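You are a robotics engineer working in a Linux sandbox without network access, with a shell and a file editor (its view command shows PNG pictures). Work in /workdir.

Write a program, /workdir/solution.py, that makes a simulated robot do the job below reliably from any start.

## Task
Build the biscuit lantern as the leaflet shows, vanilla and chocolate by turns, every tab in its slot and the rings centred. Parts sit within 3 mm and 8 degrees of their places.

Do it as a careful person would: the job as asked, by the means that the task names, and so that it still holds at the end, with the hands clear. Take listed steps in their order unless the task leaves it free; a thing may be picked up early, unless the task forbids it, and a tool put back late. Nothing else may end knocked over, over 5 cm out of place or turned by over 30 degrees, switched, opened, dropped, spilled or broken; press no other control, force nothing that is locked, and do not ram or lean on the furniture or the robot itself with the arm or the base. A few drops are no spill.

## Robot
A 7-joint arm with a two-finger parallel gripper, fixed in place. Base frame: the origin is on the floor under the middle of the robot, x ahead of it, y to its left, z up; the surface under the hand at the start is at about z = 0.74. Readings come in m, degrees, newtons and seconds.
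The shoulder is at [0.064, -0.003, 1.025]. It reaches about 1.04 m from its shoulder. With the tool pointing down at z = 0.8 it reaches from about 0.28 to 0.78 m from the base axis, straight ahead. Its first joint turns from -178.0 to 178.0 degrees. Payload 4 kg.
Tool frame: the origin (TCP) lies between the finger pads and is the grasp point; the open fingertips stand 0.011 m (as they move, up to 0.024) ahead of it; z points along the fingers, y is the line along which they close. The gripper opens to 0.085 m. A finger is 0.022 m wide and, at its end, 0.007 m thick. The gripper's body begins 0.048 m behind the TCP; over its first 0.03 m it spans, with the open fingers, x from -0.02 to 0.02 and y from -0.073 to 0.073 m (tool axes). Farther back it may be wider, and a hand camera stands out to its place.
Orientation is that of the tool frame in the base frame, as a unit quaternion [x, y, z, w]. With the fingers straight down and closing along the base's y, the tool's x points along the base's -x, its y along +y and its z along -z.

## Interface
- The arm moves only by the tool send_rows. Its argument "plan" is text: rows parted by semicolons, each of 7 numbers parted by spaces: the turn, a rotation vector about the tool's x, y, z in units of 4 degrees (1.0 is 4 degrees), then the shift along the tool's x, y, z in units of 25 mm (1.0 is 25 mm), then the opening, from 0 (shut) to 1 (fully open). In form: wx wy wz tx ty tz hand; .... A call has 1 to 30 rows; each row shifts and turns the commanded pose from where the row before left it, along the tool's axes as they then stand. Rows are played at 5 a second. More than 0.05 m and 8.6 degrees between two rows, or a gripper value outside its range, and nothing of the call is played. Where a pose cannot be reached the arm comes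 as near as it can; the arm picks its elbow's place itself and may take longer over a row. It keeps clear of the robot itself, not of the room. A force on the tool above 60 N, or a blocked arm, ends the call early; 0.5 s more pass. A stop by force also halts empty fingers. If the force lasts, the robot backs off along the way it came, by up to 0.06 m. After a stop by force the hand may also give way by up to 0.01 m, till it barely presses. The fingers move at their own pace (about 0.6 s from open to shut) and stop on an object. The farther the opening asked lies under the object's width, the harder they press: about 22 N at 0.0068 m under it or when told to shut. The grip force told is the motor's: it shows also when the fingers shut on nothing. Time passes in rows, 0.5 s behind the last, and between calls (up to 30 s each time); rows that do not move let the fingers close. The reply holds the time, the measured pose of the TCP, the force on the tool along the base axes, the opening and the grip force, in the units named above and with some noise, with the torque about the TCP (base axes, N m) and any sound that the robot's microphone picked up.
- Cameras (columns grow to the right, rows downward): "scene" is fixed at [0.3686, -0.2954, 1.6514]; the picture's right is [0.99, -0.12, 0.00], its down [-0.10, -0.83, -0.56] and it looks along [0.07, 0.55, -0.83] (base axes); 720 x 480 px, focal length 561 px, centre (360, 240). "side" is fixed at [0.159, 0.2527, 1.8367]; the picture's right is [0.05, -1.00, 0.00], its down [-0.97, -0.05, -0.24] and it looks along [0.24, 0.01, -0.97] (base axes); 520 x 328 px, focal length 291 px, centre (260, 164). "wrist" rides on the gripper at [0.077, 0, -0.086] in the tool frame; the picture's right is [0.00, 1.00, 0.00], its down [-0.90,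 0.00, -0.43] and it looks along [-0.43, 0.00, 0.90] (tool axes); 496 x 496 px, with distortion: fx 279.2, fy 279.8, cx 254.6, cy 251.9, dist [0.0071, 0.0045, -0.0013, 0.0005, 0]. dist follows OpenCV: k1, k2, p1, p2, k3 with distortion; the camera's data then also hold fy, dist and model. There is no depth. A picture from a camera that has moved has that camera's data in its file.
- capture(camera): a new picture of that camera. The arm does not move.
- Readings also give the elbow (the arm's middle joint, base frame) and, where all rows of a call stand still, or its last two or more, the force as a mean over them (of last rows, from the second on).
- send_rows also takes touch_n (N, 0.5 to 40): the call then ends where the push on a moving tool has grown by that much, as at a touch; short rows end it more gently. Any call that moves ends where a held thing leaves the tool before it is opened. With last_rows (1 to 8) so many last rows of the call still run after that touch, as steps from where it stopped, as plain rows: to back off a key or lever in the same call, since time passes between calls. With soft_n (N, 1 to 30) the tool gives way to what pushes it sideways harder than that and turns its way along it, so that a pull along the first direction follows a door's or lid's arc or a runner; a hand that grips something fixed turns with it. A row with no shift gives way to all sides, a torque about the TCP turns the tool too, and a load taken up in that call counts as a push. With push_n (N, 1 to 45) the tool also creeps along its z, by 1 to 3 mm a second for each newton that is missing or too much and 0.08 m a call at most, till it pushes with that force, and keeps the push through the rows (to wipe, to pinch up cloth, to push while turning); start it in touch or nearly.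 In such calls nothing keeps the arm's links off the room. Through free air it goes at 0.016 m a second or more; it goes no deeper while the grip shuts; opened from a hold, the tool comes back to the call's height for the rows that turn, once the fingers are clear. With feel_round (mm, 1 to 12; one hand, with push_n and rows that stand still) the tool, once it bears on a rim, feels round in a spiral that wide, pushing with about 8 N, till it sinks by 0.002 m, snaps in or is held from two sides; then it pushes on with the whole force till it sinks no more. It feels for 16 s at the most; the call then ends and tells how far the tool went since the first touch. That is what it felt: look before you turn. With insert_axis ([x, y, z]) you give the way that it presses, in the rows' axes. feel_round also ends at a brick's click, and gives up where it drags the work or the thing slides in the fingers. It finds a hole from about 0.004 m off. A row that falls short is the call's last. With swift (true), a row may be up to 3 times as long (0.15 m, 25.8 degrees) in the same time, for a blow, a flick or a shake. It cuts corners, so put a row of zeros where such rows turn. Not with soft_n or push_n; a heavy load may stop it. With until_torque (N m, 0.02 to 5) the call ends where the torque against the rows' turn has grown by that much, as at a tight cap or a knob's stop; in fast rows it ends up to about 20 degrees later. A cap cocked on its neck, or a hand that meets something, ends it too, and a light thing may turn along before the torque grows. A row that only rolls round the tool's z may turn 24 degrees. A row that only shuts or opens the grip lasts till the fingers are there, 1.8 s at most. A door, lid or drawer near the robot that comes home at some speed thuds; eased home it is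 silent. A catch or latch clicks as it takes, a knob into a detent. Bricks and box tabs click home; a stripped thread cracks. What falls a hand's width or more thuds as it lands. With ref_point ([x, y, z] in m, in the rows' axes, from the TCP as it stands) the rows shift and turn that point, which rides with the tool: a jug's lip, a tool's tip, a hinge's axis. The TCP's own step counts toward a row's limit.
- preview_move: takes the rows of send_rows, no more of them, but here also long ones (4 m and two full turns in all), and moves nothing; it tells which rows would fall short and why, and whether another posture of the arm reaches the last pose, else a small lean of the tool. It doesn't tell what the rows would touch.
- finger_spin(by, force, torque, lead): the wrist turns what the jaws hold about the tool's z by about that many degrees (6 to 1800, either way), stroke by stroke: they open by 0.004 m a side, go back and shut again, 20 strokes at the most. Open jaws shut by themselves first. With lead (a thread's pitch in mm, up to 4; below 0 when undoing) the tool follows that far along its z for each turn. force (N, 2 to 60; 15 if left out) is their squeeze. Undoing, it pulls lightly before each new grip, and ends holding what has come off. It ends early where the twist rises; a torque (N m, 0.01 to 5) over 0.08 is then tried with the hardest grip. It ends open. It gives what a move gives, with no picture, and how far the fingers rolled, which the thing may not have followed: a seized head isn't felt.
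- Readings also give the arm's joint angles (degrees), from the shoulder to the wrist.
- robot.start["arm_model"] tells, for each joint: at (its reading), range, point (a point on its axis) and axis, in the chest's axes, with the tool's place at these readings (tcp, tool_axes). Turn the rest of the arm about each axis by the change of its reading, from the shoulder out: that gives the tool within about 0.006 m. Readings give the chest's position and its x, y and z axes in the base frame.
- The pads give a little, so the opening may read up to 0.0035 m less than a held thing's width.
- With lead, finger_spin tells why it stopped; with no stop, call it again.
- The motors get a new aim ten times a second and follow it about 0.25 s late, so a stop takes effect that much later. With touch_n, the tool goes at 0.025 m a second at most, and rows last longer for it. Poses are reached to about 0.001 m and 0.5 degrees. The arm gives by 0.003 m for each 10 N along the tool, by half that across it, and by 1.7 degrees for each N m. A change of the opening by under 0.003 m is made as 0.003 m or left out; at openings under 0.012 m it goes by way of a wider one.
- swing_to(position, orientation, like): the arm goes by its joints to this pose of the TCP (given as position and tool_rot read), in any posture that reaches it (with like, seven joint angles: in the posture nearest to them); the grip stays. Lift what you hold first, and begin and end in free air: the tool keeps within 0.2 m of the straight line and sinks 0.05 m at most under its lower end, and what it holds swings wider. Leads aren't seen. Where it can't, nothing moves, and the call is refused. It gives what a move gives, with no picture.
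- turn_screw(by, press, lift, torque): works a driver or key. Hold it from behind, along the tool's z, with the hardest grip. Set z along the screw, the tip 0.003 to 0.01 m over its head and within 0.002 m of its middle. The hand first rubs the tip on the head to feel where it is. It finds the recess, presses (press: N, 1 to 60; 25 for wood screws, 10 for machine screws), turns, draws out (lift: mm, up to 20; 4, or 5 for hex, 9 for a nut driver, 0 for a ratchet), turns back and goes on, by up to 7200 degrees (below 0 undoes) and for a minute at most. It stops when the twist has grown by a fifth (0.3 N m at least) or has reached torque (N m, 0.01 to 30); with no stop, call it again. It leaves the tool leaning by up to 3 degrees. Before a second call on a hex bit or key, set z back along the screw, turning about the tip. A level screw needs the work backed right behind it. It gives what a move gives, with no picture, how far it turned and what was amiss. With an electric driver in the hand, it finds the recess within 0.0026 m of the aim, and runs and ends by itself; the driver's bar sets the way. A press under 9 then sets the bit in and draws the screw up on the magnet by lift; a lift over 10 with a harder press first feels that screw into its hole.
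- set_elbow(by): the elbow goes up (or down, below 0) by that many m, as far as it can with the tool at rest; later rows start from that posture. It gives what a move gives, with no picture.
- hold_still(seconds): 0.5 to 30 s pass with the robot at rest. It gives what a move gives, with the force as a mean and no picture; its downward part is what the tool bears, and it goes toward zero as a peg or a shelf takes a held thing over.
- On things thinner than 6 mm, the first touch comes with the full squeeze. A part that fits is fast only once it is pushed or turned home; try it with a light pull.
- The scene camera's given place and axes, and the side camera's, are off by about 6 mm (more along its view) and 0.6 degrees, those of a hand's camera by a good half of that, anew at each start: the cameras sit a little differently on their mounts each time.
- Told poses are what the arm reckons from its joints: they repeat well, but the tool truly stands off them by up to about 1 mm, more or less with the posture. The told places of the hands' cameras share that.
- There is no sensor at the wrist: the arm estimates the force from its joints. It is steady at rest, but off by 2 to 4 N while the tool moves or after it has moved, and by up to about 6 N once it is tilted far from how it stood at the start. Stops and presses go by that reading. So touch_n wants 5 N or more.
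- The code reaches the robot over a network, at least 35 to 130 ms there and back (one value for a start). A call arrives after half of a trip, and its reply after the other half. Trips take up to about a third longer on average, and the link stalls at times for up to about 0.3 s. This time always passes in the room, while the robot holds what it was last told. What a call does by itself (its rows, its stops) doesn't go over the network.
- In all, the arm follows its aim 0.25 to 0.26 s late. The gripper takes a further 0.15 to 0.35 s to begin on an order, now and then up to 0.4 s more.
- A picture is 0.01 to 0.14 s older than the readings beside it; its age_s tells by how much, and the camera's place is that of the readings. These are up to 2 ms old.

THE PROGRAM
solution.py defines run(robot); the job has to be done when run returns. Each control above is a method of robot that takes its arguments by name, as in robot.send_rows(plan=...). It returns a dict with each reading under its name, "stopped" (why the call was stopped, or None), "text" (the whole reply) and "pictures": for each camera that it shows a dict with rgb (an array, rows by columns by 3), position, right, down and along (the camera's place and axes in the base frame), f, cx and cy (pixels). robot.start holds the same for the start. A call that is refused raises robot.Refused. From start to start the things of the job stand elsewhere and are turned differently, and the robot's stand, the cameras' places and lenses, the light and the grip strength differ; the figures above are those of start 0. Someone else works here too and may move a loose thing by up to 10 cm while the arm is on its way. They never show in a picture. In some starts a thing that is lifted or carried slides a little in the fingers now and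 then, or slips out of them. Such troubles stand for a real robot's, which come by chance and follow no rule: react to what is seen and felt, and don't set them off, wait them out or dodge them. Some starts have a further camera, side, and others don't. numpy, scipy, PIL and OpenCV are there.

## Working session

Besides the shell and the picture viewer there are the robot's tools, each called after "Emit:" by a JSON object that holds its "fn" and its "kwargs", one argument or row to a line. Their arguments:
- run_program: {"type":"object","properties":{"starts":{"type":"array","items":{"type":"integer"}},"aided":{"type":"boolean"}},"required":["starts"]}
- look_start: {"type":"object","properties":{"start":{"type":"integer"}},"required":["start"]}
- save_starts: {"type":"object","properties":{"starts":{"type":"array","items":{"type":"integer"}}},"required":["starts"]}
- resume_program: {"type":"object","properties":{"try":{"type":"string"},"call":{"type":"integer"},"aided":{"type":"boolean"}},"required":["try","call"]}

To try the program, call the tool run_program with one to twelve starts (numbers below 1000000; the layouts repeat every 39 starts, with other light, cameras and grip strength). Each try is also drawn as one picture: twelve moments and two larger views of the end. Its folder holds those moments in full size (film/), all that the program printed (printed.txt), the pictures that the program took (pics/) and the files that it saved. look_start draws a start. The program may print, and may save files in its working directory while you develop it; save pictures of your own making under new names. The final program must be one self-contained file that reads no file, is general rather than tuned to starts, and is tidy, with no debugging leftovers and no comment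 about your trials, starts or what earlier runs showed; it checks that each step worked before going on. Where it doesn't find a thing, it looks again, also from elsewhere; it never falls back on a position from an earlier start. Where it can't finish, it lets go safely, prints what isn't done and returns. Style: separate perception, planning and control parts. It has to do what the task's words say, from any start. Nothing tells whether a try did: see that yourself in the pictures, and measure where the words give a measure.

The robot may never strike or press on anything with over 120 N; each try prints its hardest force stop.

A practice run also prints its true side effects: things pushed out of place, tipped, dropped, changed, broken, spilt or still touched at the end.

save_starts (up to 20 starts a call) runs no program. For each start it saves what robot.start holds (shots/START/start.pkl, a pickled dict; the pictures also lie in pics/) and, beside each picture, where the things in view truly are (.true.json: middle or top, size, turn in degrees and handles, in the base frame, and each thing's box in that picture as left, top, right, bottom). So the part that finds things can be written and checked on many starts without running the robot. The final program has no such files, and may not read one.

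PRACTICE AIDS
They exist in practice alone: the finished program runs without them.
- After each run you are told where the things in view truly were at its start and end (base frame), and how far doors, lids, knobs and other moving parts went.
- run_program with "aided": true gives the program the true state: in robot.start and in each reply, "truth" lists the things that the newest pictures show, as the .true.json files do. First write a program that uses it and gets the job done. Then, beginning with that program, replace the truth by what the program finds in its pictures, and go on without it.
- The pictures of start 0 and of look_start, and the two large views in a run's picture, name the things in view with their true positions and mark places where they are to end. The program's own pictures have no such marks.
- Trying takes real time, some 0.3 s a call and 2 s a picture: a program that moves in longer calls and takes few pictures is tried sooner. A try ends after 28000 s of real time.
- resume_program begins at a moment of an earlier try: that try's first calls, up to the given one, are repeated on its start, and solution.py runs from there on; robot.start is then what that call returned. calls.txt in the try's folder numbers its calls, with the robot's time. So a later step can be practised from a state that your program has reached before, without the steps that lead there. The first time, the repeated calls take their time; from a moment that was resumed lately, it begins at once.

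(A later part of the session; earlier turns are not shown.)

```bash
cd /workdir; cat src/g*.py; cat hook.py
```

```text
# ======================================================================================================================
# Control
# ======================================================================================================================

class Mishap(Exception):
    """A step did not work; another attempt may."""


class Arm:
    """The robot's controls in terms of poses. `aim` is the commanded pose, from which rows count."""

    ROW_SHIFT = 25 * MM
    ROW_TURN = 4.0
    TOUCH = 6.0
    GENTLE = 7.0

    def __init__(self, robot, kinematics):
        self.robot = robot
        self.kinematics = kinematics
        self.camera = Camera()
        self._read(robot.start)
        self.aim = self.pose
        self.asked = min(self.opening, FULL_OPENING)

    def _read(self, reply):
        self.pose = frame(reply["position"], Rotation.from_quat(reply["tool_rot"]).as_matrix())
        self.angles = np.array(reply["joint angles"], float)
        self.opening = reply["grip_width"]
        self.squeeze = reply["grasp_force"]
        self.stopped = reply["stopped"]

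    def _rows(self, goal, step, turn_step=5.0):
        change = difference(goal, self.aim)
        count = int(max(np.linalg.norm(change[:3]) / step, np.linalg.norm(change[3:]) / turn_step)) + 1
        rows = []
        for _ in range(count):
            back = self.aim[:3, :3].T / count
            rows.append(np.r_[back @ change[3:] / self.ROW_TURN, back @ change[:3] / self.ROW_SHIFT])
            self.aim = nudged(self.aim, change / count)
        return rows

    def _send(self, rows, **options):
        """Plays rows, and tells whether they ran to their end."""
        for first in range(0, len(rows), 30):
            plan = "; ".join(" ".join(f"{value:.5f}" for value in (*row, self.asked / FULL_OPENING))
                             for row in rows[first:first + 30])
            self._read(self.robot.send_rows(plan=plan, **options))
            if self.stopped:
                break
        self._check_aim()
        return not self.stopped

    def _check_aim(self):
        off = difference(self.pose, self.aim)
        if self.stopped or np.linalg.norm(off[:3]) > 2.5 * MM or np.linalg.norm(off[3:]) > 1.5:
            self.aim = self.pose

    def swing(self, goal, halvings=3):
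        """Goes to the goal by the joints, in shorter pieces where the robot refuses the whole. Tells whether it arrived."""
        posture = self.kinematics.posture(goal)
        try:
            self._read(self.robot.swing_to(position=goal[:3, 3].tolist(), like=posture.tolist(),
                                           orientation=Rotation.from_matrix(goal[:3, :3]).as_quat().tolist()))
        except self.robot.Refused:
            if not halvings:
                return self.line(goal) and distance(self.pose, goal) < 5 * MM
            halfway = self.kinematics.tool((self.angles + posture) / 2)
            return self.swing(halfway, halvings - 1) and self.swing(goal, halvings - 1)
        self.aim = goal
        self._check_aim()
        return not self.stopped

    def line(self, goal, step=15 * MM):
        """Goes straight to the goal. Tells whether it arrived."""
        return self._send(self._rows(goal, step) + [np.zeros(6)])

    def feel(self, goal, slow, touch=TOUCH):
        """Goes straight to the goal, slowly over the last stretch, and stops at a touch. Tells whether it arrived."""
        way = difference(goal, self.aim)
        length = np.linalg.norm(way[:3])
        rows = self._rows(nudged(self.aim, way * (1 - slow / length)), 4.5 * MM) if length > slow + 2 * MM else []
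        return self._send(rows + self._rows(goal, 1.6 * MM), touch_n=touch)

    def settle(self, goal, gauge, tolerance, aside):
        """Brings the tool to the goal so that the pose `gauge`, which it has there, is met within the tolerances.

        The motors ignore very small steps, so each correction is made on the way back from a short swerve `aside`.
        """
        held = inverse(goal) @ gauge
        self.line(goal)
        for _ in range(6):
            error = gauge[:3, 3] - (self.pose @ held)[:3, 3]
            if self.stopped or np.linalg.norm(error @ gauge[:3, :2] / tolerance) < 1:
                break
            self.aim = frame(self.aim[:3, 3] + 0.4 * (self.pose[:3, 3] - self.aim[:3, 3]), self.aim[:3, :3])
            target = frame(self.pose[:3, 3] + error, self.aim[:3, :3])
            self._send(self._rows(shift(*aside) @ target, 0.02) + self._rows(target, 0.02) + [np.zeros(6)])
        return not self.stopped

    def grip(self, opening):
        self.asked = opening
        self._send([np.zeros(6)])

    def steady_squeeze(self, count=3):
        """The mean of a few readings of the grip force, which is noisy."""
        readings = [self.squeeze]
        for _ in range(count - 1):
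            self._read(self.robot.hold_still(seconds=0.5))
            readings.append(self.squeeze)
        return float(np.mean(readings))

    def pinch(self, width, wide, squeeze):
        """Takes a brittle thing of about this width lightly, by closing a hair more each time until the pads press that hard.

        The jaws make no small steps, so each try starts from the opening `wide`.
        """
        widest = 1.02 * width
        steps = np.r_[widest + np.array([1.5, 0.9]) * MM, np.arange(widest + 0.4 * MM, 0.95 * width - 1.7 * MM, -0.2 * MM)]
        for opening in steps[steps < wide - 2.5 * MM]:
            self.grip(wide)
            self.grip(opening)
            if self.squeeze > squeeze + 1.2 or (self.squeeze > squeeze - 0.6 and self.steady_squeeze() > squeeze):
                break
        for opening in self.asked + np.arange(1, 5) * 0.25 * MM:
            if self.squeeze <= self.GENTLE or opening > wide - 2.5 * MM:
                break
            self.grip(wide)
            self.grip(opening)

    def look(self):
        return View(self.robot.capture(camera="wrist")["pictures"]["wrist"], self.camera, self.pose, self.opening)

    def overviews(self):
        """New pictures from the fixed cameras."""
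        names = [name for name in self.robot.start["pictures"] if name != "wrist"]
        return [View(self.robot.capture(camera=name)["pictures"][name]) for name in names]




# ---- development hooks (not part of the program)
import pickle as _pk, time as _tm, traceback as _tb, builtins as _bi, os as _os
np.set_printoptions(precision=2, suppress=True, linewidth=200)
_G = {'n': 0, 'clock': 0, 'log': None, 'cap': 0, 'B': None, 'rec': []}
def _log(*a):
    if _G['log'] is None: _G['log'] = open(_G.get('logname', 'log.txt'), 'w')
    _bi.print('%3d %4.0f' % (_G['n'], _G['clock']), *[str(x).replace('np.float64', '').replace('np.float32', '') for x in a], file=_G['log'], flush=True)
def print(*a):
    _log('>>', *a); _bi.print(_G['n'], *a)
def _sh(p): return None if p is None else '%s y%.1f t%.1f' % ((p[:3, 3]*1e3).round(1), bearing(p[:3, 0]), tilt_of(p))
def _d(a, b): return ' '.join('%.1f' % x for x in difference(a, b)*([1e3]*3+[1]*3)).join('[]')
def _l(a, b): return _d(inverse(b)@a, np.eye(4))
def _tr(th, pose):
    T = _G.get('truth')
    if not T or pose is None: return ''
    T = T['things'] if isinstance(T, dict) else T
    key = th.kind.name.split()[-1].replace('finial', 'crescent|finial').replace('candle', 'candle|light'); m = carry(pose, th.shape.middle)
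    import re
    c = [t for t in T if re.search(key, t['name']) and 'centre' in t]
    if not c: return 'T?'
    t = min(c, key=lambda t: np.linalg.norm(t['centre']-m)); e = (m-t['centre'])*1e3
    return 'T%s y%.0f t%s' % ((e@levelled(pose)[:3, :3] if tilt_of(pose) < 30 and len(th.kind.alike) == 2 else e).round(1), wrap(bearing(pose[:3, 0])-t.get('yaw', 0), 360/len(th.kind.alike)), t.get('tilt'))
def _f(f): return '%.2f/%.2f' % (f.support, f.key)
class _Rec:
    def __init__(s, r): s.r = r; s.start = r.start; s.Refused = r.Refused
    def __getattr__(s, name):
        def f(**kw):
            try: o = getattr(s.r, name)(**kw)
            except s.r.Refused as e:
                _log('REFUSED', name, e); raise
            _G['n'] += 1; _G['clock'] = o.get('clock', _G['clock'])
            if o.get('truth') and name == 'capture': _G['truth'] = o['truth']
            if o.get('stopped'): _log('   stop', name, o['stopped'][:75], o['contact_force'], o['grip_width'], o['grasp_force'])
            if 'ound' in o.get('text', '').replace('round', '').replace('found', '') or 'hear' in o.get('text', ''): _log('   TEXT', [l for l in o['text'].split('\n') if 'ound' in l or 'hear' in l])
            hp = o.get('hardest press of base, trunk or arm so far')
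            if hp != _G.get('hp'): _G['hp'] = hp; print('PRESS', hp, name)
            return o
        return f
def _wrap(cls, name, after):
    f = getattr(cls, name)
    def g(self, *a, **k):
        t = _tm.process_time(); pre = a[0].pose if a and isinstance(a[0], (Thing, Seat)) else None
        r = f(self, *a, **k); after(self, r, pre, _tm.process_time()-t, *a, **k); return r
    setattr(cls, name, g)
_look = Arm.look
def _look2(self):
    pic = self.robot.capture(camera='wrist')['pictures']['wrist']; B = _G['B']
    v = View(pic, self.camera, self.pose, self.opening); v.n = _G['n']
    _pk.dump(dict(pic={k: x for k, x in pic.items() if k != 'rgb'}, jpg=cv2.imencode('.png', pic['rgb'])[1] if _os.path.exists('/workdir/KEEP') else None, tool=self.pose, opening=self.opening, corr=self.camera.correction,
                  truth=_G.get('truth'), casts=self.camera.casts, things=[t.pose for t in B.scene.things], table=B.scene.table, in_hand=B.in_hand,
                  lantern=[B.scene.things.index(t) for t in B.scene.lantern], load=B.move and B.scene.things.index(B.move.part)), open('v%04d.pkl' % v.n, 'wb'))
    return v
Arm.look = _look2
_fit = Scene.fit
def _fit2(self, *a, **k):
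    r = _fit(self, *a, **k); _G.setdefault('fits', []).append(r[1]); _G['fits'] = _G['fits'][-4:]; return r
Scene.fit = _fit2
def _fs(n): return ' '.join(_f(f) for f in _G.pop('fits')[-n:])
_conf = Evidence.confidence
def _conf2(self, p, f):
    c = _conf(self, p, f); _G.setdefault('conf', []).append((round(c, 2), round(float(f.support), 2))); return c
Evidence.confidence = _conf2
def _pc():
    c = _G.pop('conf', []); return c[:1]+sorted(c[1:])[::-1][:2]
_fg = Scene.fit_group
def _fg2(self, *a, **k):
    r = _fg(self, *a, **k); _G['gfit'] = r[1]; return r
Scene.fit_group = _fg2
_wrap(Scene, 'track', lambda s, r, pre, t, th, v: _log(' track', r, _fs(4), _pc(), _l(th.pose, pre), _tr(th, th.pose)))
_wrap(Scene, 'search', lambda s, r, pre, t, th, v, *a: _log(' find', th.kind.name, len(v), [(round(c, 2), _sh(p)) for c, p in r[:2]], _G.pop('conf', 0) and '', r and _tr(th, r[0][1]), '%.1fs' % t))
_wrap(Scene, 'search_base', lambda s, r, pre, t, *a: _log(' base', [(round(c, 2), _sh(p)) for c, p in r[:2]], _pc() and ''))
_wrap(Scene, 'calibrate', lambda s, r, pre, t, c, *a: _log(' calib', r, _d(c.correction, np.eye(4)), _sh(s.base.pose)))
_wrap(Scene, 'find_rack', lambda s, r, pre, t, *a: _log(' rack', r, _sh(s.rack.pose)))
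_wrap(Scene, 'follow', lambda s, r, pre, t, seat, *a: _log(' follow', r, _f(_G['gfit']), _l(seat.pose, pre), _tr(seat.host, seat.host.pose)))
_wrap(Scene, 'seated', lambda s, r, pre, t, p, seat, *a: _log(' seated', p.kind.name, r, _fs(2), p.pose is not None and _l(p.pose, seat.pose), _tr(p, p.pose)))
_wrap(Scene, 'fit_held', lambda s, r, pre, t, p, ih, w, v: _log(' held', _f(r[1]), _d(r[0], ih), 'dent %.1f' % ((r[1].values[6]+DENT)*1e3), '%.1fs' % t, _tr(p, v.tool@r[0])))
_wrap(Builder, 'choose', lambda s, r, pre, t, seat: _log('CHOOSE', r.part.kind.name, _sh(r.part.pose), 'w%.0f' % (r.grip.width*1e3), 'cost %.1f' % r.cost, 'lean %.0f/%.0f' % (180-tilt_of(r.pick), 180-tilt_of(r.goal@r.grip.tool)),
      s.kinematics.posture(r.pick)[3:].astype(int), s.kinematics.posture(r.goal@r.grip.tool)[3:].astype(int), 'HOP' if r.hop else '' if r.seat is seat else 'BARE '+_sh(r.goal) if r.seat.bare else 'DETOUR', '%.1fs' % t))
_wrap(Planner, 'push', lambda s, r, pre, t, *a: _log('PUSH', r and [_sh(p) for p in r], '%.1fs' % t))
_wrap(Scene, 'recall', lambda s, r, pre, t, *a: r and _log(' recall', round(r[0][0], 2), _sh(r[0][1])))
_wrap(Planner, 'route', lambda s, r, pre, t, *a: (r is None or len(r) > 1 or t > 1) and _log(' route', r and [round(p[2, 3], 3) for p in r], '%.1fs' % t))
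_wrap(Arm, 'settle', lambda s, r, pre, t, goal, gauge, *a: _log(' settle', _l(s.pose@inverse(goal)@gauge, gauge)))
_wrap(Arm, 'feel', lambda s, r, pre, t, goal, *a: _log(' feel', r, 'left %.1f' % (1e3*((s.pose@_G['B'].in_hand)[2, 3]-_G['B'].move.goal[2, 3])) if _G['B'].move else _d(s.pose, goal)))
_wrap(Arm, 'grip', lambda s, r, pre, t, o: _G.setdefault('g', []).append('%.1f>%.1f/%.1f' % (o*1e3, s.opening*1e3, s.squeeze)) or o == 0 and _log(' shut', _G.pop('g')[-1]))
_pinch = Arm.pinch
def _pinch2(self, *a):
    _G['g'] = []; r = _pinch(self, *a); _log(' pinch', len(_G['g'])//2, *[g for g in _G['g'][1::2] if float(g.split('/')[1]) > 0.25 or g == _G['g'][-1]]); return r
Arm.pinch = _pinch2
_cl = Builder.check_load
def _cl2(self):
    if self.move and abs(self.arm.squeeze-_G.get('sq', 0)) > 1.5: _G['sq'] = self.arm.squeeze; _log('   load %.1f/%.1f' % (self.arm.opening*1e3, self.arm.squeeze))
    _cl(self)
Builder.check_load = _cl2
_wrap(Arm, 'swing', lambda s, r, pre, t, goal, *a: (not r or np.abs(s.angles-s.kinematics.posture(goal)).max() > 4) and _log(' swing', r, s.angles, s.kinematics.posture(goal)))
_adv = Builder.advance
def _adv2(self, seat):
    S = self.scene
    if not seat.attempts:
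        _pk.dump(dict(things=[t.pose for t in S.things], table=S.table, lantern=[S.things.index(t) for t in S.lantern], corr=self.arm.camera.correction, casts=self.arm.camera.casts, n=_G['n'],
                  seats=[(x.local, x.part and S.things.index(x.part)) for x in S.seats], angles=self.arm.angles), open('state%04d.pkl' % _G['n'], 'wb'))
    _log('==== STEP' if not seat.attempts else '== again', S.seats.index(seat), seat.kind.name); _adv(self, seat)
Builder.advance = _adv2
_lo = Builder.look_over
def _lo2(self): _log('== look over'); _lo(self)
Builder.look_over = _lo2
_wrap(Arm, 'steady_squeeze', lambda s, r, pre, t, *a: _G['g'].__setitem__(-1, _G['g'][-1]+'/m%.1f' % r) if not a else _log('   steady %.2f' % r, '%.1f>%.1f' % (s.asked*1e3, s.opening*1e3)))
_init = Builder.__init__
def _init2(self, robot):
    _init(self, robot); _G['B'] = self
Builder.__init__ = _init2
_build = Builder.build
def _build2(self):
    try: _build(self)
    except (Failure, Mishap): raise
    except Exception: print(_tb.format_exc()); raise
Builder.build = _build2
# drop injection: DROP = {start-independent rule}
_swing = Arm.swing
def _swing3(self, goal, *a):
    B = _G['B']
    if DROP and B.move and B.move.seat in B.scene.seats and distance(goal, self.pose) > 0.1:
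        k = B.scene.seats.index(B.move.seat); rng = _G.setdefault('drng', np.random.default_rng(int(abs(self.robot.start['position'][0])*1e4)))
        if k not in _G.setdefault('asked', []):
            _G['asked'].append(k)
            if rng.random() < DROP.get(B.move.part.kind.name.split()[-1], 0):
                sh = rng.uniform(0.05, 0.95); post = self.kinematics.posture(goal)
                _swing(self, self.kinematics.tool(self.angles+sh*(post-self.angles)))
                print('INJECT drop', B.move.part.kind.name, '%.2f' % sh, _sh(self.pose@B.in_hand)); o = self.asked
                self.grip(B.move.grip.release_opening); self.grip(o); return True
    return _swing(self, goal, *a)
Arm.swing = _swing3
def _restore(B, f):
    st = _pk.load(open(f, 'rb')); S = B.scene; S.seats = leaflet_steps(S)
    for t, p in zip(S.things, st['things']): t.pose = p
    S.table = st['table']; S.lantern = [S.things[i] for i in st['lantern']]; B.arm.camera.correction = st['corr']; B.arm.camera.casts = st['casts']; _G['n'] = st['n']
    for x, (l, p) in zip(S.seats, st['seats']): x.local = l; x.part = p and S.things[p]
_run = run
def run(robot):
    global RESUME
    t0 = _tm.time()
    if RESUME == 'auto':
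        import glob
        a = np.array(robot.start['joint angles'])
        RESUME = min(sorted(glob.glob('/workdir/runs/*/state*.pkl'))[::-1][:1500], key=lambda f: np.abs(_pk.load(open(f, 'rb'))['angles']-a).max().round(2))[14:]; _bi.print(RESUME)
    if RESUME:
        n = int(RESUME.split('start')[1].split('/')[0]); st0 = _pk.load(open('/workdir/shots/%d/start.pkl' % (n % 39), 'rb'))
        class R2: pass
        r = _Rec(robot); r.start = dict(robot.start); r.start['arm_model'] = st0['arm_model']; r.start.setdefault('chest position', st0['chest position'])
        if 'position' not in r.start: r.start.update(robot.hold_still(seconds=0.5))
        r.start['pictures'] = dict(st0['pictures'], wrist=robot.capture(camera='wrist')['pictures']['wrist'])
        global leaflet_steps
        _steps = leaflet_steps
        def sv(self):
            global leaflet_steps
            _restore(self, '/workdir/runs/'+RESUME); seats = self.scene.seats; leaflet_steps = lambda s: seats
        Builder.survey = sv
        _c2 = Builder.complete
        Builder.complete = lambda self, seats: all(x.part for x in seats) and len(seats) < 20 or _c2(self, seats)
    else: r = _Rec(robot)
    try: _run(r)
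    except Exception: _log(_tb.format_exc()); raise
    import resource; _log('END real %.0f cpu %.0f rss %.0f' % (_tm.time()-t0, _tm.process_time(), resource.getrusage(0).ru_maxrss/1e3))
```

```bash
cd /workdir; sed -n 1,260p src/h*.py
```

```text
# ======================================================================================================================
# The job
# ======================================================================================================================

ATTEMPTS = 12
MISHAPS = 40
SEARCHES = 5
WALLS_DONE, RINGS_DONE = 7, 13
SNUG, LOOSE = 1.9 * MM, 2.6 * MM
PECKS = [(0, 0), (1.2, 0), (-1.2, 0), (0, 0), (0, 1), (0, -1), (2.4, 0), (-2.4, 0), (0, 0), (1, 1), (-1, -1), (1, -1), (-1, 1),
         (3.6, 0), (-3.6, 0)]


class Failure(Exception):
    """The job cannot be finished."""


def leaflet_steps(scene):
    """The seats of the lantern, in the leaflet's order. The base's x axis points to the front."""
    base, (roof,) = scene.base, scene.loose(ROOF)
    slots = [turn(z=60 * k) @ shift(SLOT_RADIUS * MM) @ turn(z=90) for k in range(6)]
    seats = [Seat(CANDLE, base, shift(z=-BASE_THICKNESS * MM))]
    seats += [Seat(WINDOWS[FLAVOURS[k % 2]], base, slots[k]) for k in (0, 2, 4, 1, 3, 5)]
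    seats += [Seat(ROOF, base, shift(z=(WINDOW_HEIGHT + ROOF_THICKNESS) * MM))]
    seats += [Seat(kind, roof, shift(z=(k + 1) * RING_THICKNESS * MM)) for k, kind in enumerate(RINGS)]
    seats += [Seat(LEAVES[FLAVOURS[1 - k % 2]], roof, slots[k]) for k in range(6)]
    top = shift(z=len(RINGS) * RING_THICKNESS * MM) @ turn(z=90)
    return seats + [Seat(FINIAL, roof, top, guide=scene.loose(RINGS[-1])[0])]


class Builder:
    """Does the job step by step, and checks each step by sight and touch."""

    def __init__(self, robot):
        self.kinematics = Kinematics(robot.start)
        self.arm = Arm(robot, self.kinematics)
        self.scene = Scene()
        eye = carry(inverse(self.arm.pose), robot.start["pictures"]["wrist"]["position"])
        self.planner = Planner(self.scene, self.kinematics, eye)
        self.failed = []
        self.mishaps = 0
        self.upset = False
        self.move = None
        self.in_hand = None
        self.gripped = None
        self.origin = None

    # Getting about

    def travel(self, goal):
        def route():
            return self.planner.route(self.arm.angles, goal, self.arm.opening, self.move and self.move.part, self.in_hand)

        stops = route()
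        if stops is None and self.arm.pose[2, 3] < self.scene.table + 0.25:
            self.arm.feel(raised(self.arm.aim, HOVER), 0.0)
            stops = route()
        if stops is None:
            raise Mishap("there is no clear way for the hand")
        for stop in stops:
            arrived = self.arm.swing(stop)
            self.check_load()
            if not arrived:
                raise Mishap("the arm was stopped on its way")

    def look_from(self, poses):
        views = []
        for pose in poses:
            self.travel(pose)
            views.append(self.arm.look())
        return views

    def look_at(self, target, depth, tilts, *but):
        return self.look_from(self.planner.viewpoints(target, depth, tilts, self.arm.angles, self.arm.opening, *but))

    # Finding things

    def sweep(self, azimuth, spread_):
        fan = self.planner.fan(azimuth, spread_)
        self.travel(fan[0])
        return [self.arm.look() for pose in fan if self.arm.swing(pose)]

    def survey(self):
        """Finds the base, the rack, the leaflet and the loose parts, and calibrates the hand's camera on the base."""
        scene, arm, centre = self.scene, self.arm, self.kinematics.shoulder
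        seen = [pose for view in arm.overviews() for confidence, pose in scene.search_base([view], centre, 0.8) if confidence > LIKELY]
        azimuth = self.kinematics.azimuth((seen[0] if seen else arm.pose)[:3, 3])
        arm.swing(raised(arm.aim, max(0.0, scene.table + 0.35 - arm.aim[2, 3])))
        arm.grip(FULL_OPENING)
        for width in (54, 108) if seen else (108,):
            views = self.sweep(azimuth, width)
            if scene.find_base(arm.camera, views, centre, 0.8) and scene.find_rack(views):
                break
        else:
            raise Failure("the base and the rack were not found")
        scene.find_leaflet(views)
        close = self.look_at(scene.base.pose[:3, 3], 0.11, (25, -25, 25, -25, 0), *scene.lantern)
        if not scene.calibrate(arm.camera, views + close, True):
            scene.find_lantern(close)
            if not scene.calibrate(arm.camera, close, True):
                raise Failure("the base could not be measured")
        scene.find_rack(views)
        scene.base.pose = scene.plate.pose = nearest_alike(BASE, scene.base.pose, scene.rack.pose @ turn(z=-90))
        for part in scene.loose():
            if part not in scene.racked:
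                part.adopt(scene.search(part, views, scene.base.middle, 0.52))
        for part in scene.loose():
            if part.pose is not None and tilt_of(part.pose) > 45:
                part.lose(part.middle)

    def hunt(self, part):
        """Looks for a lost part near its leads, then all over the table, and closely at whatever may be it."""
        scene, found = self.scene, []

        def sure():
            return any(confidence > SURE for confidence, _ in found)

        part.searches += 1
        if part.searches > SEARCHES:
            raise Failure(f"the {part.kind.name} is out of sight or out of reach")
        self.arm.grip(FULL_OPENING)
        for spot in [*part.leads[:2], None]:
            if spot is None:
                views = self.sweep(self.kinematics.azimuth(scene.base.middle), 81)
                guesses = scene.search(part, views, scene.base.middle, 0.65, True)
            else:
                views = self.look_at(np.r_[spot[:2], np.clip(spot[2] - 0.05, scene.table + 0.02, scene.table + 0.1)], 0.17, (0, 0, 15))
                guesses = scene.search(part, views, spot, 0.2, True)
                found += scene.recall(part, views)
            found += guesses
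            for confidence, pose in guesses[:3]:
                if confidence > FAINT and not sure():
                    middle = carry(pose, part.shape.middle)
                    found += scene.search(part, self.look_at(middle, 0.09, (0, 20, -20)), middle, 0.05, True)
            if sure():
                break
        part.adopt(found)
        if part.pose is None:
            raise Mishap(f"the {part.kind.name} was not found")

    def hunt_lost(self):
        """Looks once for each newly lost part, since it may lie in the hand's way."""
        for part in self.scene.loose():
            if part.pose is None and not part.searches:
                with self.attempt():
                    self.hunt(part)

    def find_lantern(self):
        """Looks for the lantern when it is not where it was."""
        if not self.scene.find_lantern(self.look_at(self.scene.base.pose[:3, 3], 0.24, (0, 15), *self.scene.lantern)):
            raise Mishap("the base is out of sight")

    # Taking

    def choose(self, seat):
        """The best next move for a seat: a fitting part goes there or to where the grip is changed, or another one makes way."""
        parts = self.scene.loose(seat.kind)
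        for part in parts:
            if part.pose is None:
                self.hunt(part)
        in_the_way = self.planner.in_the_way(seat)
        parts = [part for part in in_the_way if part in parts][:1] or parts
        for changes in (0, 2):
            moves = [move for part in parts if (move := self.planner.plan(part, seat, self.failed, changes))]
            if any(move.cost < DEAR for move in moves):
                break
        move = min(moves, key=lambda move: move.cost, default=None)
        others = [part for part in in_the_way if part not in parts]
        if others and not (move and move.hop):
            parts, move = others[:1], self.planner.aside(others[0])
        if move is None:
            self.make_room(parts[0])
            raise Mishap(f"there was no room to take the {parts[0].kind.name}")
        return move

    def make_room(self, part):
        """Pushes a part that cannot be taken as it lies into the open, if there is a way. Either way it gets a new look."""
        poses = None if part.kind is CANDLE else self.planner.push(part)
        if poses:
            start, end = poses
            self.arm.grip(0.0)
            self.travel(backed(start, HOVER))
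            if self.arm.feel(start, 6 * MM):
                self.arm.feel(end, 0.0)
                part.pose = self.arm.pose @ inverse(start) @ part.pose
                self.arm.line(nudged(self.arm.aim, 0.1 * difference(start, end)))
            self.arm.line(backed(self.arm.aim, HOVER))
        part.lose(part.middle)

    def confirm(self, move, views):
        """Adds a picture to the views and measures the part in them; gives up this attempt if it is not where it was."""
        part, before = move.part, move.part.pose
        views.append(self.arm.look())
        if not self.scene.track(part, views):
            part.lose(part.middle)
            raise Mishap(f"the {part.kind.name} was not where it was seen")
        if not much_alike(part.kind, part.pose, before, 6 * MM) or not self.planner.possible(move):
            raise Mishap(f"the {part.kind.name} lies otherwise than it seemed")

    def take(self, move):
        arm, part, views = self.arm, move.part, []
        arm.grip(move.grip.approach_opening)
        self.travel(self.planner.lookout(move.pick, arm.opening))
        self.confirm(move, views)
        self.travel(backed(move.pick, HOVER))
        self.confirm(move, views)
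        hover = backed(move.pick, HOVER)
        arm.settle(hover, hover, (1.5 * MM, 0.6 * MM), 4 * MM * hover[:3, 1])
        arm.feel(move.pick, 6 * MM)
        short = (move.pick[:3, 3] - arm.pose[:3, 3]) @ move.pick[:3, 2]
        if short < 3 * MM:
            if arm.stopped:
                arm.line(backed(arm.aim, 1.5 * MM))
            if part.kind.brittle:
                arm.pinch(move.grip.width, move.grip.release_opening, part.kind.squeeze)
            else:
                arm.grip(0.0)
        self.failed.append(move.pick)
        if short >= 3 * MM or not self.holds(move.grip):
            arm.grip(move.grip.approach_opening)
            arm.line(hover)
            raise Mishap(f"the fingers did not get hold of the {part.kind.name}")
        self.move = move
        self.in_hand = self.gripped = inverse(move.grip.tool)
        self.origin = self.planner.origin(part, part.pose @ move.taken)
        part.pose, part.searches = None, 0
        arm.line(raised(arm.aim, 3 * MM if move.hop else HOVER), 7 * MM)
        self.check_load()

    def holds(self, grip):
        arm = self.arm
        return abs(arm.opening - grip.width) < 2.5 * MM + grip.width * 0.04 and (arm.squeeze > 1 or arm.steady_squeeze(4) > 0.6)

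    def check_load(self):
        """Makes sure that a held part is still in the fingers: by their squeeze or, where that is faint, by sight."""
        move, arm = self.move, self.arm
        if move is None:
            return
        if arm.stopped:
            arm.grip(arm.asked)
        if self.holds(move.grip):
            return
        if move.part.kind.brittle and self.scene.fit_held(move.part, self.gripped, move.grip.width, arm.look())[1].support > 0.55:
            return
        last = arm.pose @ self.in_hand
        self.move = self.in_hand = None
        arm.line(raised(arm.aim, 30 * MM))
        move.part.pose, farther = sorted((move.goal, self.origin.pose), key=lambda pose: distance(pose, last))
        move.part.leads = [farther[:3, 3]]
        move.part.lose(carry(last, move.part.shape.middle))
        self.upset = True
        raise Mishap(f"the {move.part.kind.name} slipped out of the fingers")

    # Setting down

    def tool_for(self, rise, offset=(0, 0)):
        return raised(self.move.goal @ shift(*offset), rise) @ inverse(self.in_hand)

    def height(self):
        """How far the held part is above its seat."""
```

```bash
cd /workdir; sed -n 261,510p src/h*.py; cat lint.py; cat ed.py
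```

```text
        return (self.arm.pose @ self.in_hand)[2, 3] - self.move.goal[2, 3]

    def sight(self, with_seat):
        """Measures the held part, and its seat in the same picture so that the camera's errors cancel."""
        move, view = self.move, self.arm.look()
        in_hand, fit = self.scene.fit_held(move.part, self.gripped, move.grip.width, view)
        if fit.support > 0.4:
            self.in_hand = in_hand
            if distance(in_hand, self.gripped) > 2.5 * MM:
                self.gripped = in_hand
        held = [(move.part.shape, self.in_hand)]
        found = not with_seat or self.scene.follow(move.seat, [view], held)
        if not found and move.seat.host in self.scene.lantern:
            self.find_lantern()
            return False
        return True

    def approach(self):
        """Carries the part to just above its seat. The roof would hide its seat from there, so it halts to one side."""
        move = self.move
        aside = shift(-80 * MM if move.part.kind is ROOF else 0)
        for _ in range(3):
            rise = self.planner.entry(move.part, move.seat.pose)
            self.travel(self.tool_for(rise) @ aside)
            before = self.tool_for(0)
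            seen = self.sight(True)
            change = difference(self.tool_for(0), before)
            if seen and np.linalg.norm(change[:3]) < 5 * MM and np.linalg.norm(change[3:]) < 5:
                self.arm.line(self.tool_for(rise))
                self.arm.feel(self.tool_for(move.part.kind.depth + 3 * MM), 0.0)
                self.check_load()
                return
            move.set_down, cost = self.planner.set_down(move.part, move.seat, inverse(self.in_hand), move.grip.release_opening, -MM)
            if cost == NEVER:
                break
        raise Mishap(f"the {move.part.kind.name} cannot be seated as it is held")

    def insert(self):
        """Lowers the part gently into its seat; where it lands on a rim, lifts it and tries a little to one side.

        A lightly held part slides in the fingers before the arm feels it, so the camera tells how low it got.
        """
        arm, kind, goal = self.arm, self.move.part.kind, self.move.goal
        outward = goal[:3, 1] * np.sign(goal[:3, 1] @ (goal[:3, 3] - self.scene.base.middle) + MM)
        aside = 4 * MM * (outward if len(kind.alike) == 2 else np.array([1.0, 1.0, 0.0]))
        along = unit(carry(inverse(goal) @ arm.pose, self.planner.eye)[:2])
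        within = max(3.5 * MM, kind.depth / 2)
        for peck in PECKS:
            if peck == (0, 0) and not self.sight(kind is not ROOF):
                return False
            above = self.tool_for(kind.depth + 3 * MM, kind.play * (peck[0] * along + peck[1] * along[::-1] * (-1, 1)))
            arm.settle(above, above @ self.in_hand, kind.play * 0.4, aside)
            self.check_load()
            arm.feel(raised(arm.aim, -0.5 * MM - self.height()), 0.04)
            if self.height() > within:
                self.check_load()
            if kind.depth:
                self.sight(False)
            if self.height() < within:
                return True
            arm.line(raised(arm.aim, max(kind.depth - self.height(), 0) + 3 * MM), 5 * MM)
            self.check_load()
        return False

    def centre(self):
        """Draws the held finial, and with it the ring that it stands in, onto the lantern's axis."""
        offset = (self.move.seat.pose - self.arm.pose @ self.in_hand)[:2, 3]
        if np.linalg.norm(offset) > 1.2 * MM:
            centred = shift(*offset) @ self.arm.aim
            self.arm.line(raised(centred, 3 * MM))
            self.arm.feel(centred, 5 * MM)

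    def let_go(self):
        move, arm = self.move, self.arm
        move.part.pose = arm.pose @ self.in_hand
        self.move = self.in_hand = None
        arm.grip(move.grip.release_opening)
        arm.line(backed(arm.aim, HOVER), 8 * MM)

    def lay_down(self):
        """Lowers the held part till it is on its bare spot or touches something, and lets go."""
        self.arm.feel(raised(self.arm.aim, -MM - self.height()), 20 * MM)
        self.let_go()

    def set_aside(self):
        """Carries the held part to a bare spot. It may shift as it comes to rest, so it has to be looked for anew."""
        part = self.move.part
        self.travel(self.tool_for(HOVER))
        self.sight(False)
        self.arm.line(self.tool_for(HOVER))
        self.check_load()
        self.lay_down()
        part.lose(part.middle)

    def deliver(self):
        """Takes the held part to the seat of its move, and lets go of it there."""
        move = self.move
        if move.seat.bare:
            self.set_aside()
            return
        if not move.hop:
            self.approach()
        if not self.insert():
            raise Mishap(f"the {move.part.kind.name} does not go into its seat")
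        if move.seat.guide:
            self.centre()
        self.let_go()
        move.part.pose[2, 3] = move.seat.pose[2, 3]

    def put_back(self):
        """Returns a held part to where it was taken from, or else sets it down where it is."""
        move = self.move
        move.seat, move.set_down = self.origin, np.eye(4)
        self.upset = True
        with contextlib.suppress(Mishap):
            if not move.hop:
                self.deliver()
        if self.move:
            self.lay_down()

    def inspect(self, part, seat, tolerance):
        """Whether the part sits in its seat, by a picture from where the hand is or else by two more."""
        views = [self.arm.look()]
        self.scene.follow(seat, views)
        if self.scene.seated(part, seat, views, tolerance):
            return True
        self.arm.grip(FULL_OPENING)
        views = self.look_at(carry(seat.pose, part.shape.middle), 0.1, (0, 20), part)
        self.scene.follow(seat, views)
        there = self.scene.seated(part, seat, views, tolerance)
        if there is None and not self.scene.covered(part):
            part.lose(seat.pose[:3, 3])
            return False
        return there is not False

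    # The steps

    @contextlib.contextmanager
    def attempt(self):
        """Ends what is being tried at a mishap, and frees the hand."""
        try:
            yield
        except Mishap as mishap:
            self.mishaps += 1
            if self.mishaps > MISHAPS:
                raise Failure(str(mishap)) from None
            print(f"Trying again: {mishap}.")
            if self.move:
                self.put_back()

    def advance(self, seat):
        """Makes one move towards filling the seat, and notes it as filled once a part is seen to be in it."""
        seat.attempts += 1
        if seat.attempts > ATTEMPTS:
            raise Failure(f"the {seat.kind.name} could not be put in its place")
        self.hunt_lost()
        move = self.choose(seat)
        self.take(move)
        self.deliver()
        self.failed.clear()
        if move.seat is seat:
            self.upset = not self.inspect(move.part, seat, SNUG if seat.attempts < 3 else LOOSE)
            if not self.upset:
                seat.part = move.part
                self.scene.lantern.append(move.part)

    def review(self, seats):
        """Looks at filled seats from two sides, and frees those whose part is not in place."""
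        self.arm.grip(FULL_OPENING)
        middle = np.mean([carry(seat.pose, seat.kind.shape.middle) for seat in seats], 0)
        views = self.look_at(middle, 0.11, (0, 0), *self.scene.lantern)
        if not self.scene.follow(seats[0], views):
            self.find_lantern()
        for seat in seats:
            if not self.scene.seated(seat.part, seat, views, LOOSE) and not self.inspect(seat.part, seat, LOOSE):
                self.scene.lantern.remove(seat.part)
                seat.part = None

    def centre_roof(self, roof, windows):
        """Sets the roof's seat where its slots best meet the windows' upper tabs as they truly stand."""
        top, back = (0, 0, WINDOW_HEIGHT * MM), inverse(self.scene.base.pose)
        errors = [seat.local[:3, 1] * (seat.local[:3, 1] @ (carry(back @ seat.part.pose, top) - carry(seat.local, top)))
                  for seat in windows]
        roof.local = shift(*(2 * np.mean(errors, 0)[:2]), roof.local[2, 3])

    def uncover_walls(self, seat):
        """Takes the roof off if it lies on the walls without being in its seat."""
        (roof,) = self.scene.loose(ROOF)
        if roof.pose is None:
            self.hunt(roof)
        if distance(roof.pose, seat.pose) < 0.11 and (move := self.planner.aside(roof)):
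            self.take(move)
            self.set_aside()
            self.hunt(roof)

    def look_over(self):
        """Checks the parts of the lantern that are in the open."""
        seats = self.scene.seats
        walls, roof, crown = seats[:WALLS_DONE], seats[WALLS_DONE], seats[WALLS_DONE + 1:]
        if roof.part is None:
            self.uncover_walls(roof)
        filled = [seat for seat in (crown if roof.part else walls) if seat.part]
        if filled:
            self.review(filled)
        if roof.part is None and all(seat.part for seat in walls):
            self.centre_roof(roof, walls[1:])
        self.upset = False

    def complete(self, seats):
        """Fills the seats in their order. The work is looked over at the end, and whenever a part fell or did not go in."""
        checked = False
        while (seat := next((seat for seat in seats if seat.part is None), None)) or not checked:
            with self.attempt():
                if seat and not self.upset:
                    checked = False
                    self.advance(seat)
                else:
                    self.look_over()
                    checked = True

    def build(self):
        self.survey()
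        self.scene.seats = leaflet_steps(self.scene)
        for stage in (WALLS_DONE, RINGS_DONE, None):
            self.complete(self.scene.seats[:stage])

    def withdraw(self):
        """Lets go of anything held and takes the hand clear of the work."""
        if self.move:
            self.put_back()
        self.arm.feel(raised(self.arm.aim, 30 * MM), 0.0)


def run(robot):
    builder = Builder(robot)
    try:
        builder.build()
    except Exception as trouble:
        missing = [seat.kind.name for seat in builder.scene.seats if seat.part is None]
        print(f"Not done: {trouble}. Not in place: {', '.join(missing) or 'all parts'}.")
    builder.withdraw()
import ast,re,collections
src=open('solution.py').read();t=ast.parse(src)
for i,l in enumerate(src.split('\n'),1):
    if len(l)>130: print('long',i,len(l),l.strip()[:70])
uses=collections.Counter()
for n in ast.walk(t):
    if isinstance(n,ast.Name) and isinstance(n.ctx,ast.Load): uses[n.id]+=1
    if isinstance(n,ast.Attribute) and isinstance(n.ctx,ast.Load): uses[n.attr]+=1
for n in ast.walk(t):
    if isinstance(n,(ast.FunctionDef,ast.ClassDef)) and not uses[n.name] and not n.name.startswith('__'): print('unused',n.name)
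    if isinstance(n,ast.Name) and isinstance(n.ctx,ast.Store) and not uses[n.id] and n.id!='_': print('unused name',n.id,n.lineno)
    if isinstance(n,ast.Attribute) and isinstance(n.ctx,ast.Store) and not uses[n.attr]: print('unused attr',n.attr,n.lineno)
    if isinstance(n,ast.FunctionDef):
        loc={x.id for x in ast.walk(n) if isinstance(x,ast.Name) and isinstance(x.ctx,ast.Load)}
        for a in n.args.args:
            if a.arg not in loc and a.arg!='self': print('unused arg',n.name,a.arg)
        for x in ast.walk(n):
            if isinstance(x,ast.Name) and isinstance(x.ctx,ast.Store) and x.id not in loc and x.id!='_': print('unused local',n.name,x.id)
import builtins
defined=set(dir(builtins))|{n.id for n in ast.walk(t) if isinstance(n,ast.Name) and isinstance(n.ctx,ast.Store)}|{n.name for n in ast.walk(t) if isinstance(n,(ast.FunctionDef,ast.ClassDef,ast.ExceptHandler))}|{n.arg for n in ast.walk(t) if isinstance(n,ast.arg)}|{(a.asname or a.name) for n in ast.walk(t) if isinstance(n,(ast.Import,ast.ImportFrom)) for a in n.names}
print('undefined',{n.id for n in ast.walk(t) if isinstance(n,ast.Name)}-defined)
print('nodoc',[n.name for c in [t]+[c for c in t.body if isinstance(c,ast.ClassDef)] for n in c.body if isinstance(n,(ast.FunctionDef,ast.ClassDef)) and not ast.get_docstring(n) and n.end_lineno-n.lineno>5 and n.name!='__init__'])
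class Ed:
    def __init__(s,f): s.f='/workdir/'+f;s.s=open(s.f).read()
    def rep(s,a,b):
        assert s.s.count(a)==1,(s.s.count(a),a);s.s=s.s.replace(a,b);return s
    def span(s,a,b,new):
        i=s.s.index(a);j=s.s.index(b,i+1) if b else len(s.s);s.s=s.s[:i]+new+s.s[j:];return s
    def __enter__(s): return s
    def __exit__(s,t,*a):
        if t is None: open(s.f,'w').write(s.s)
```

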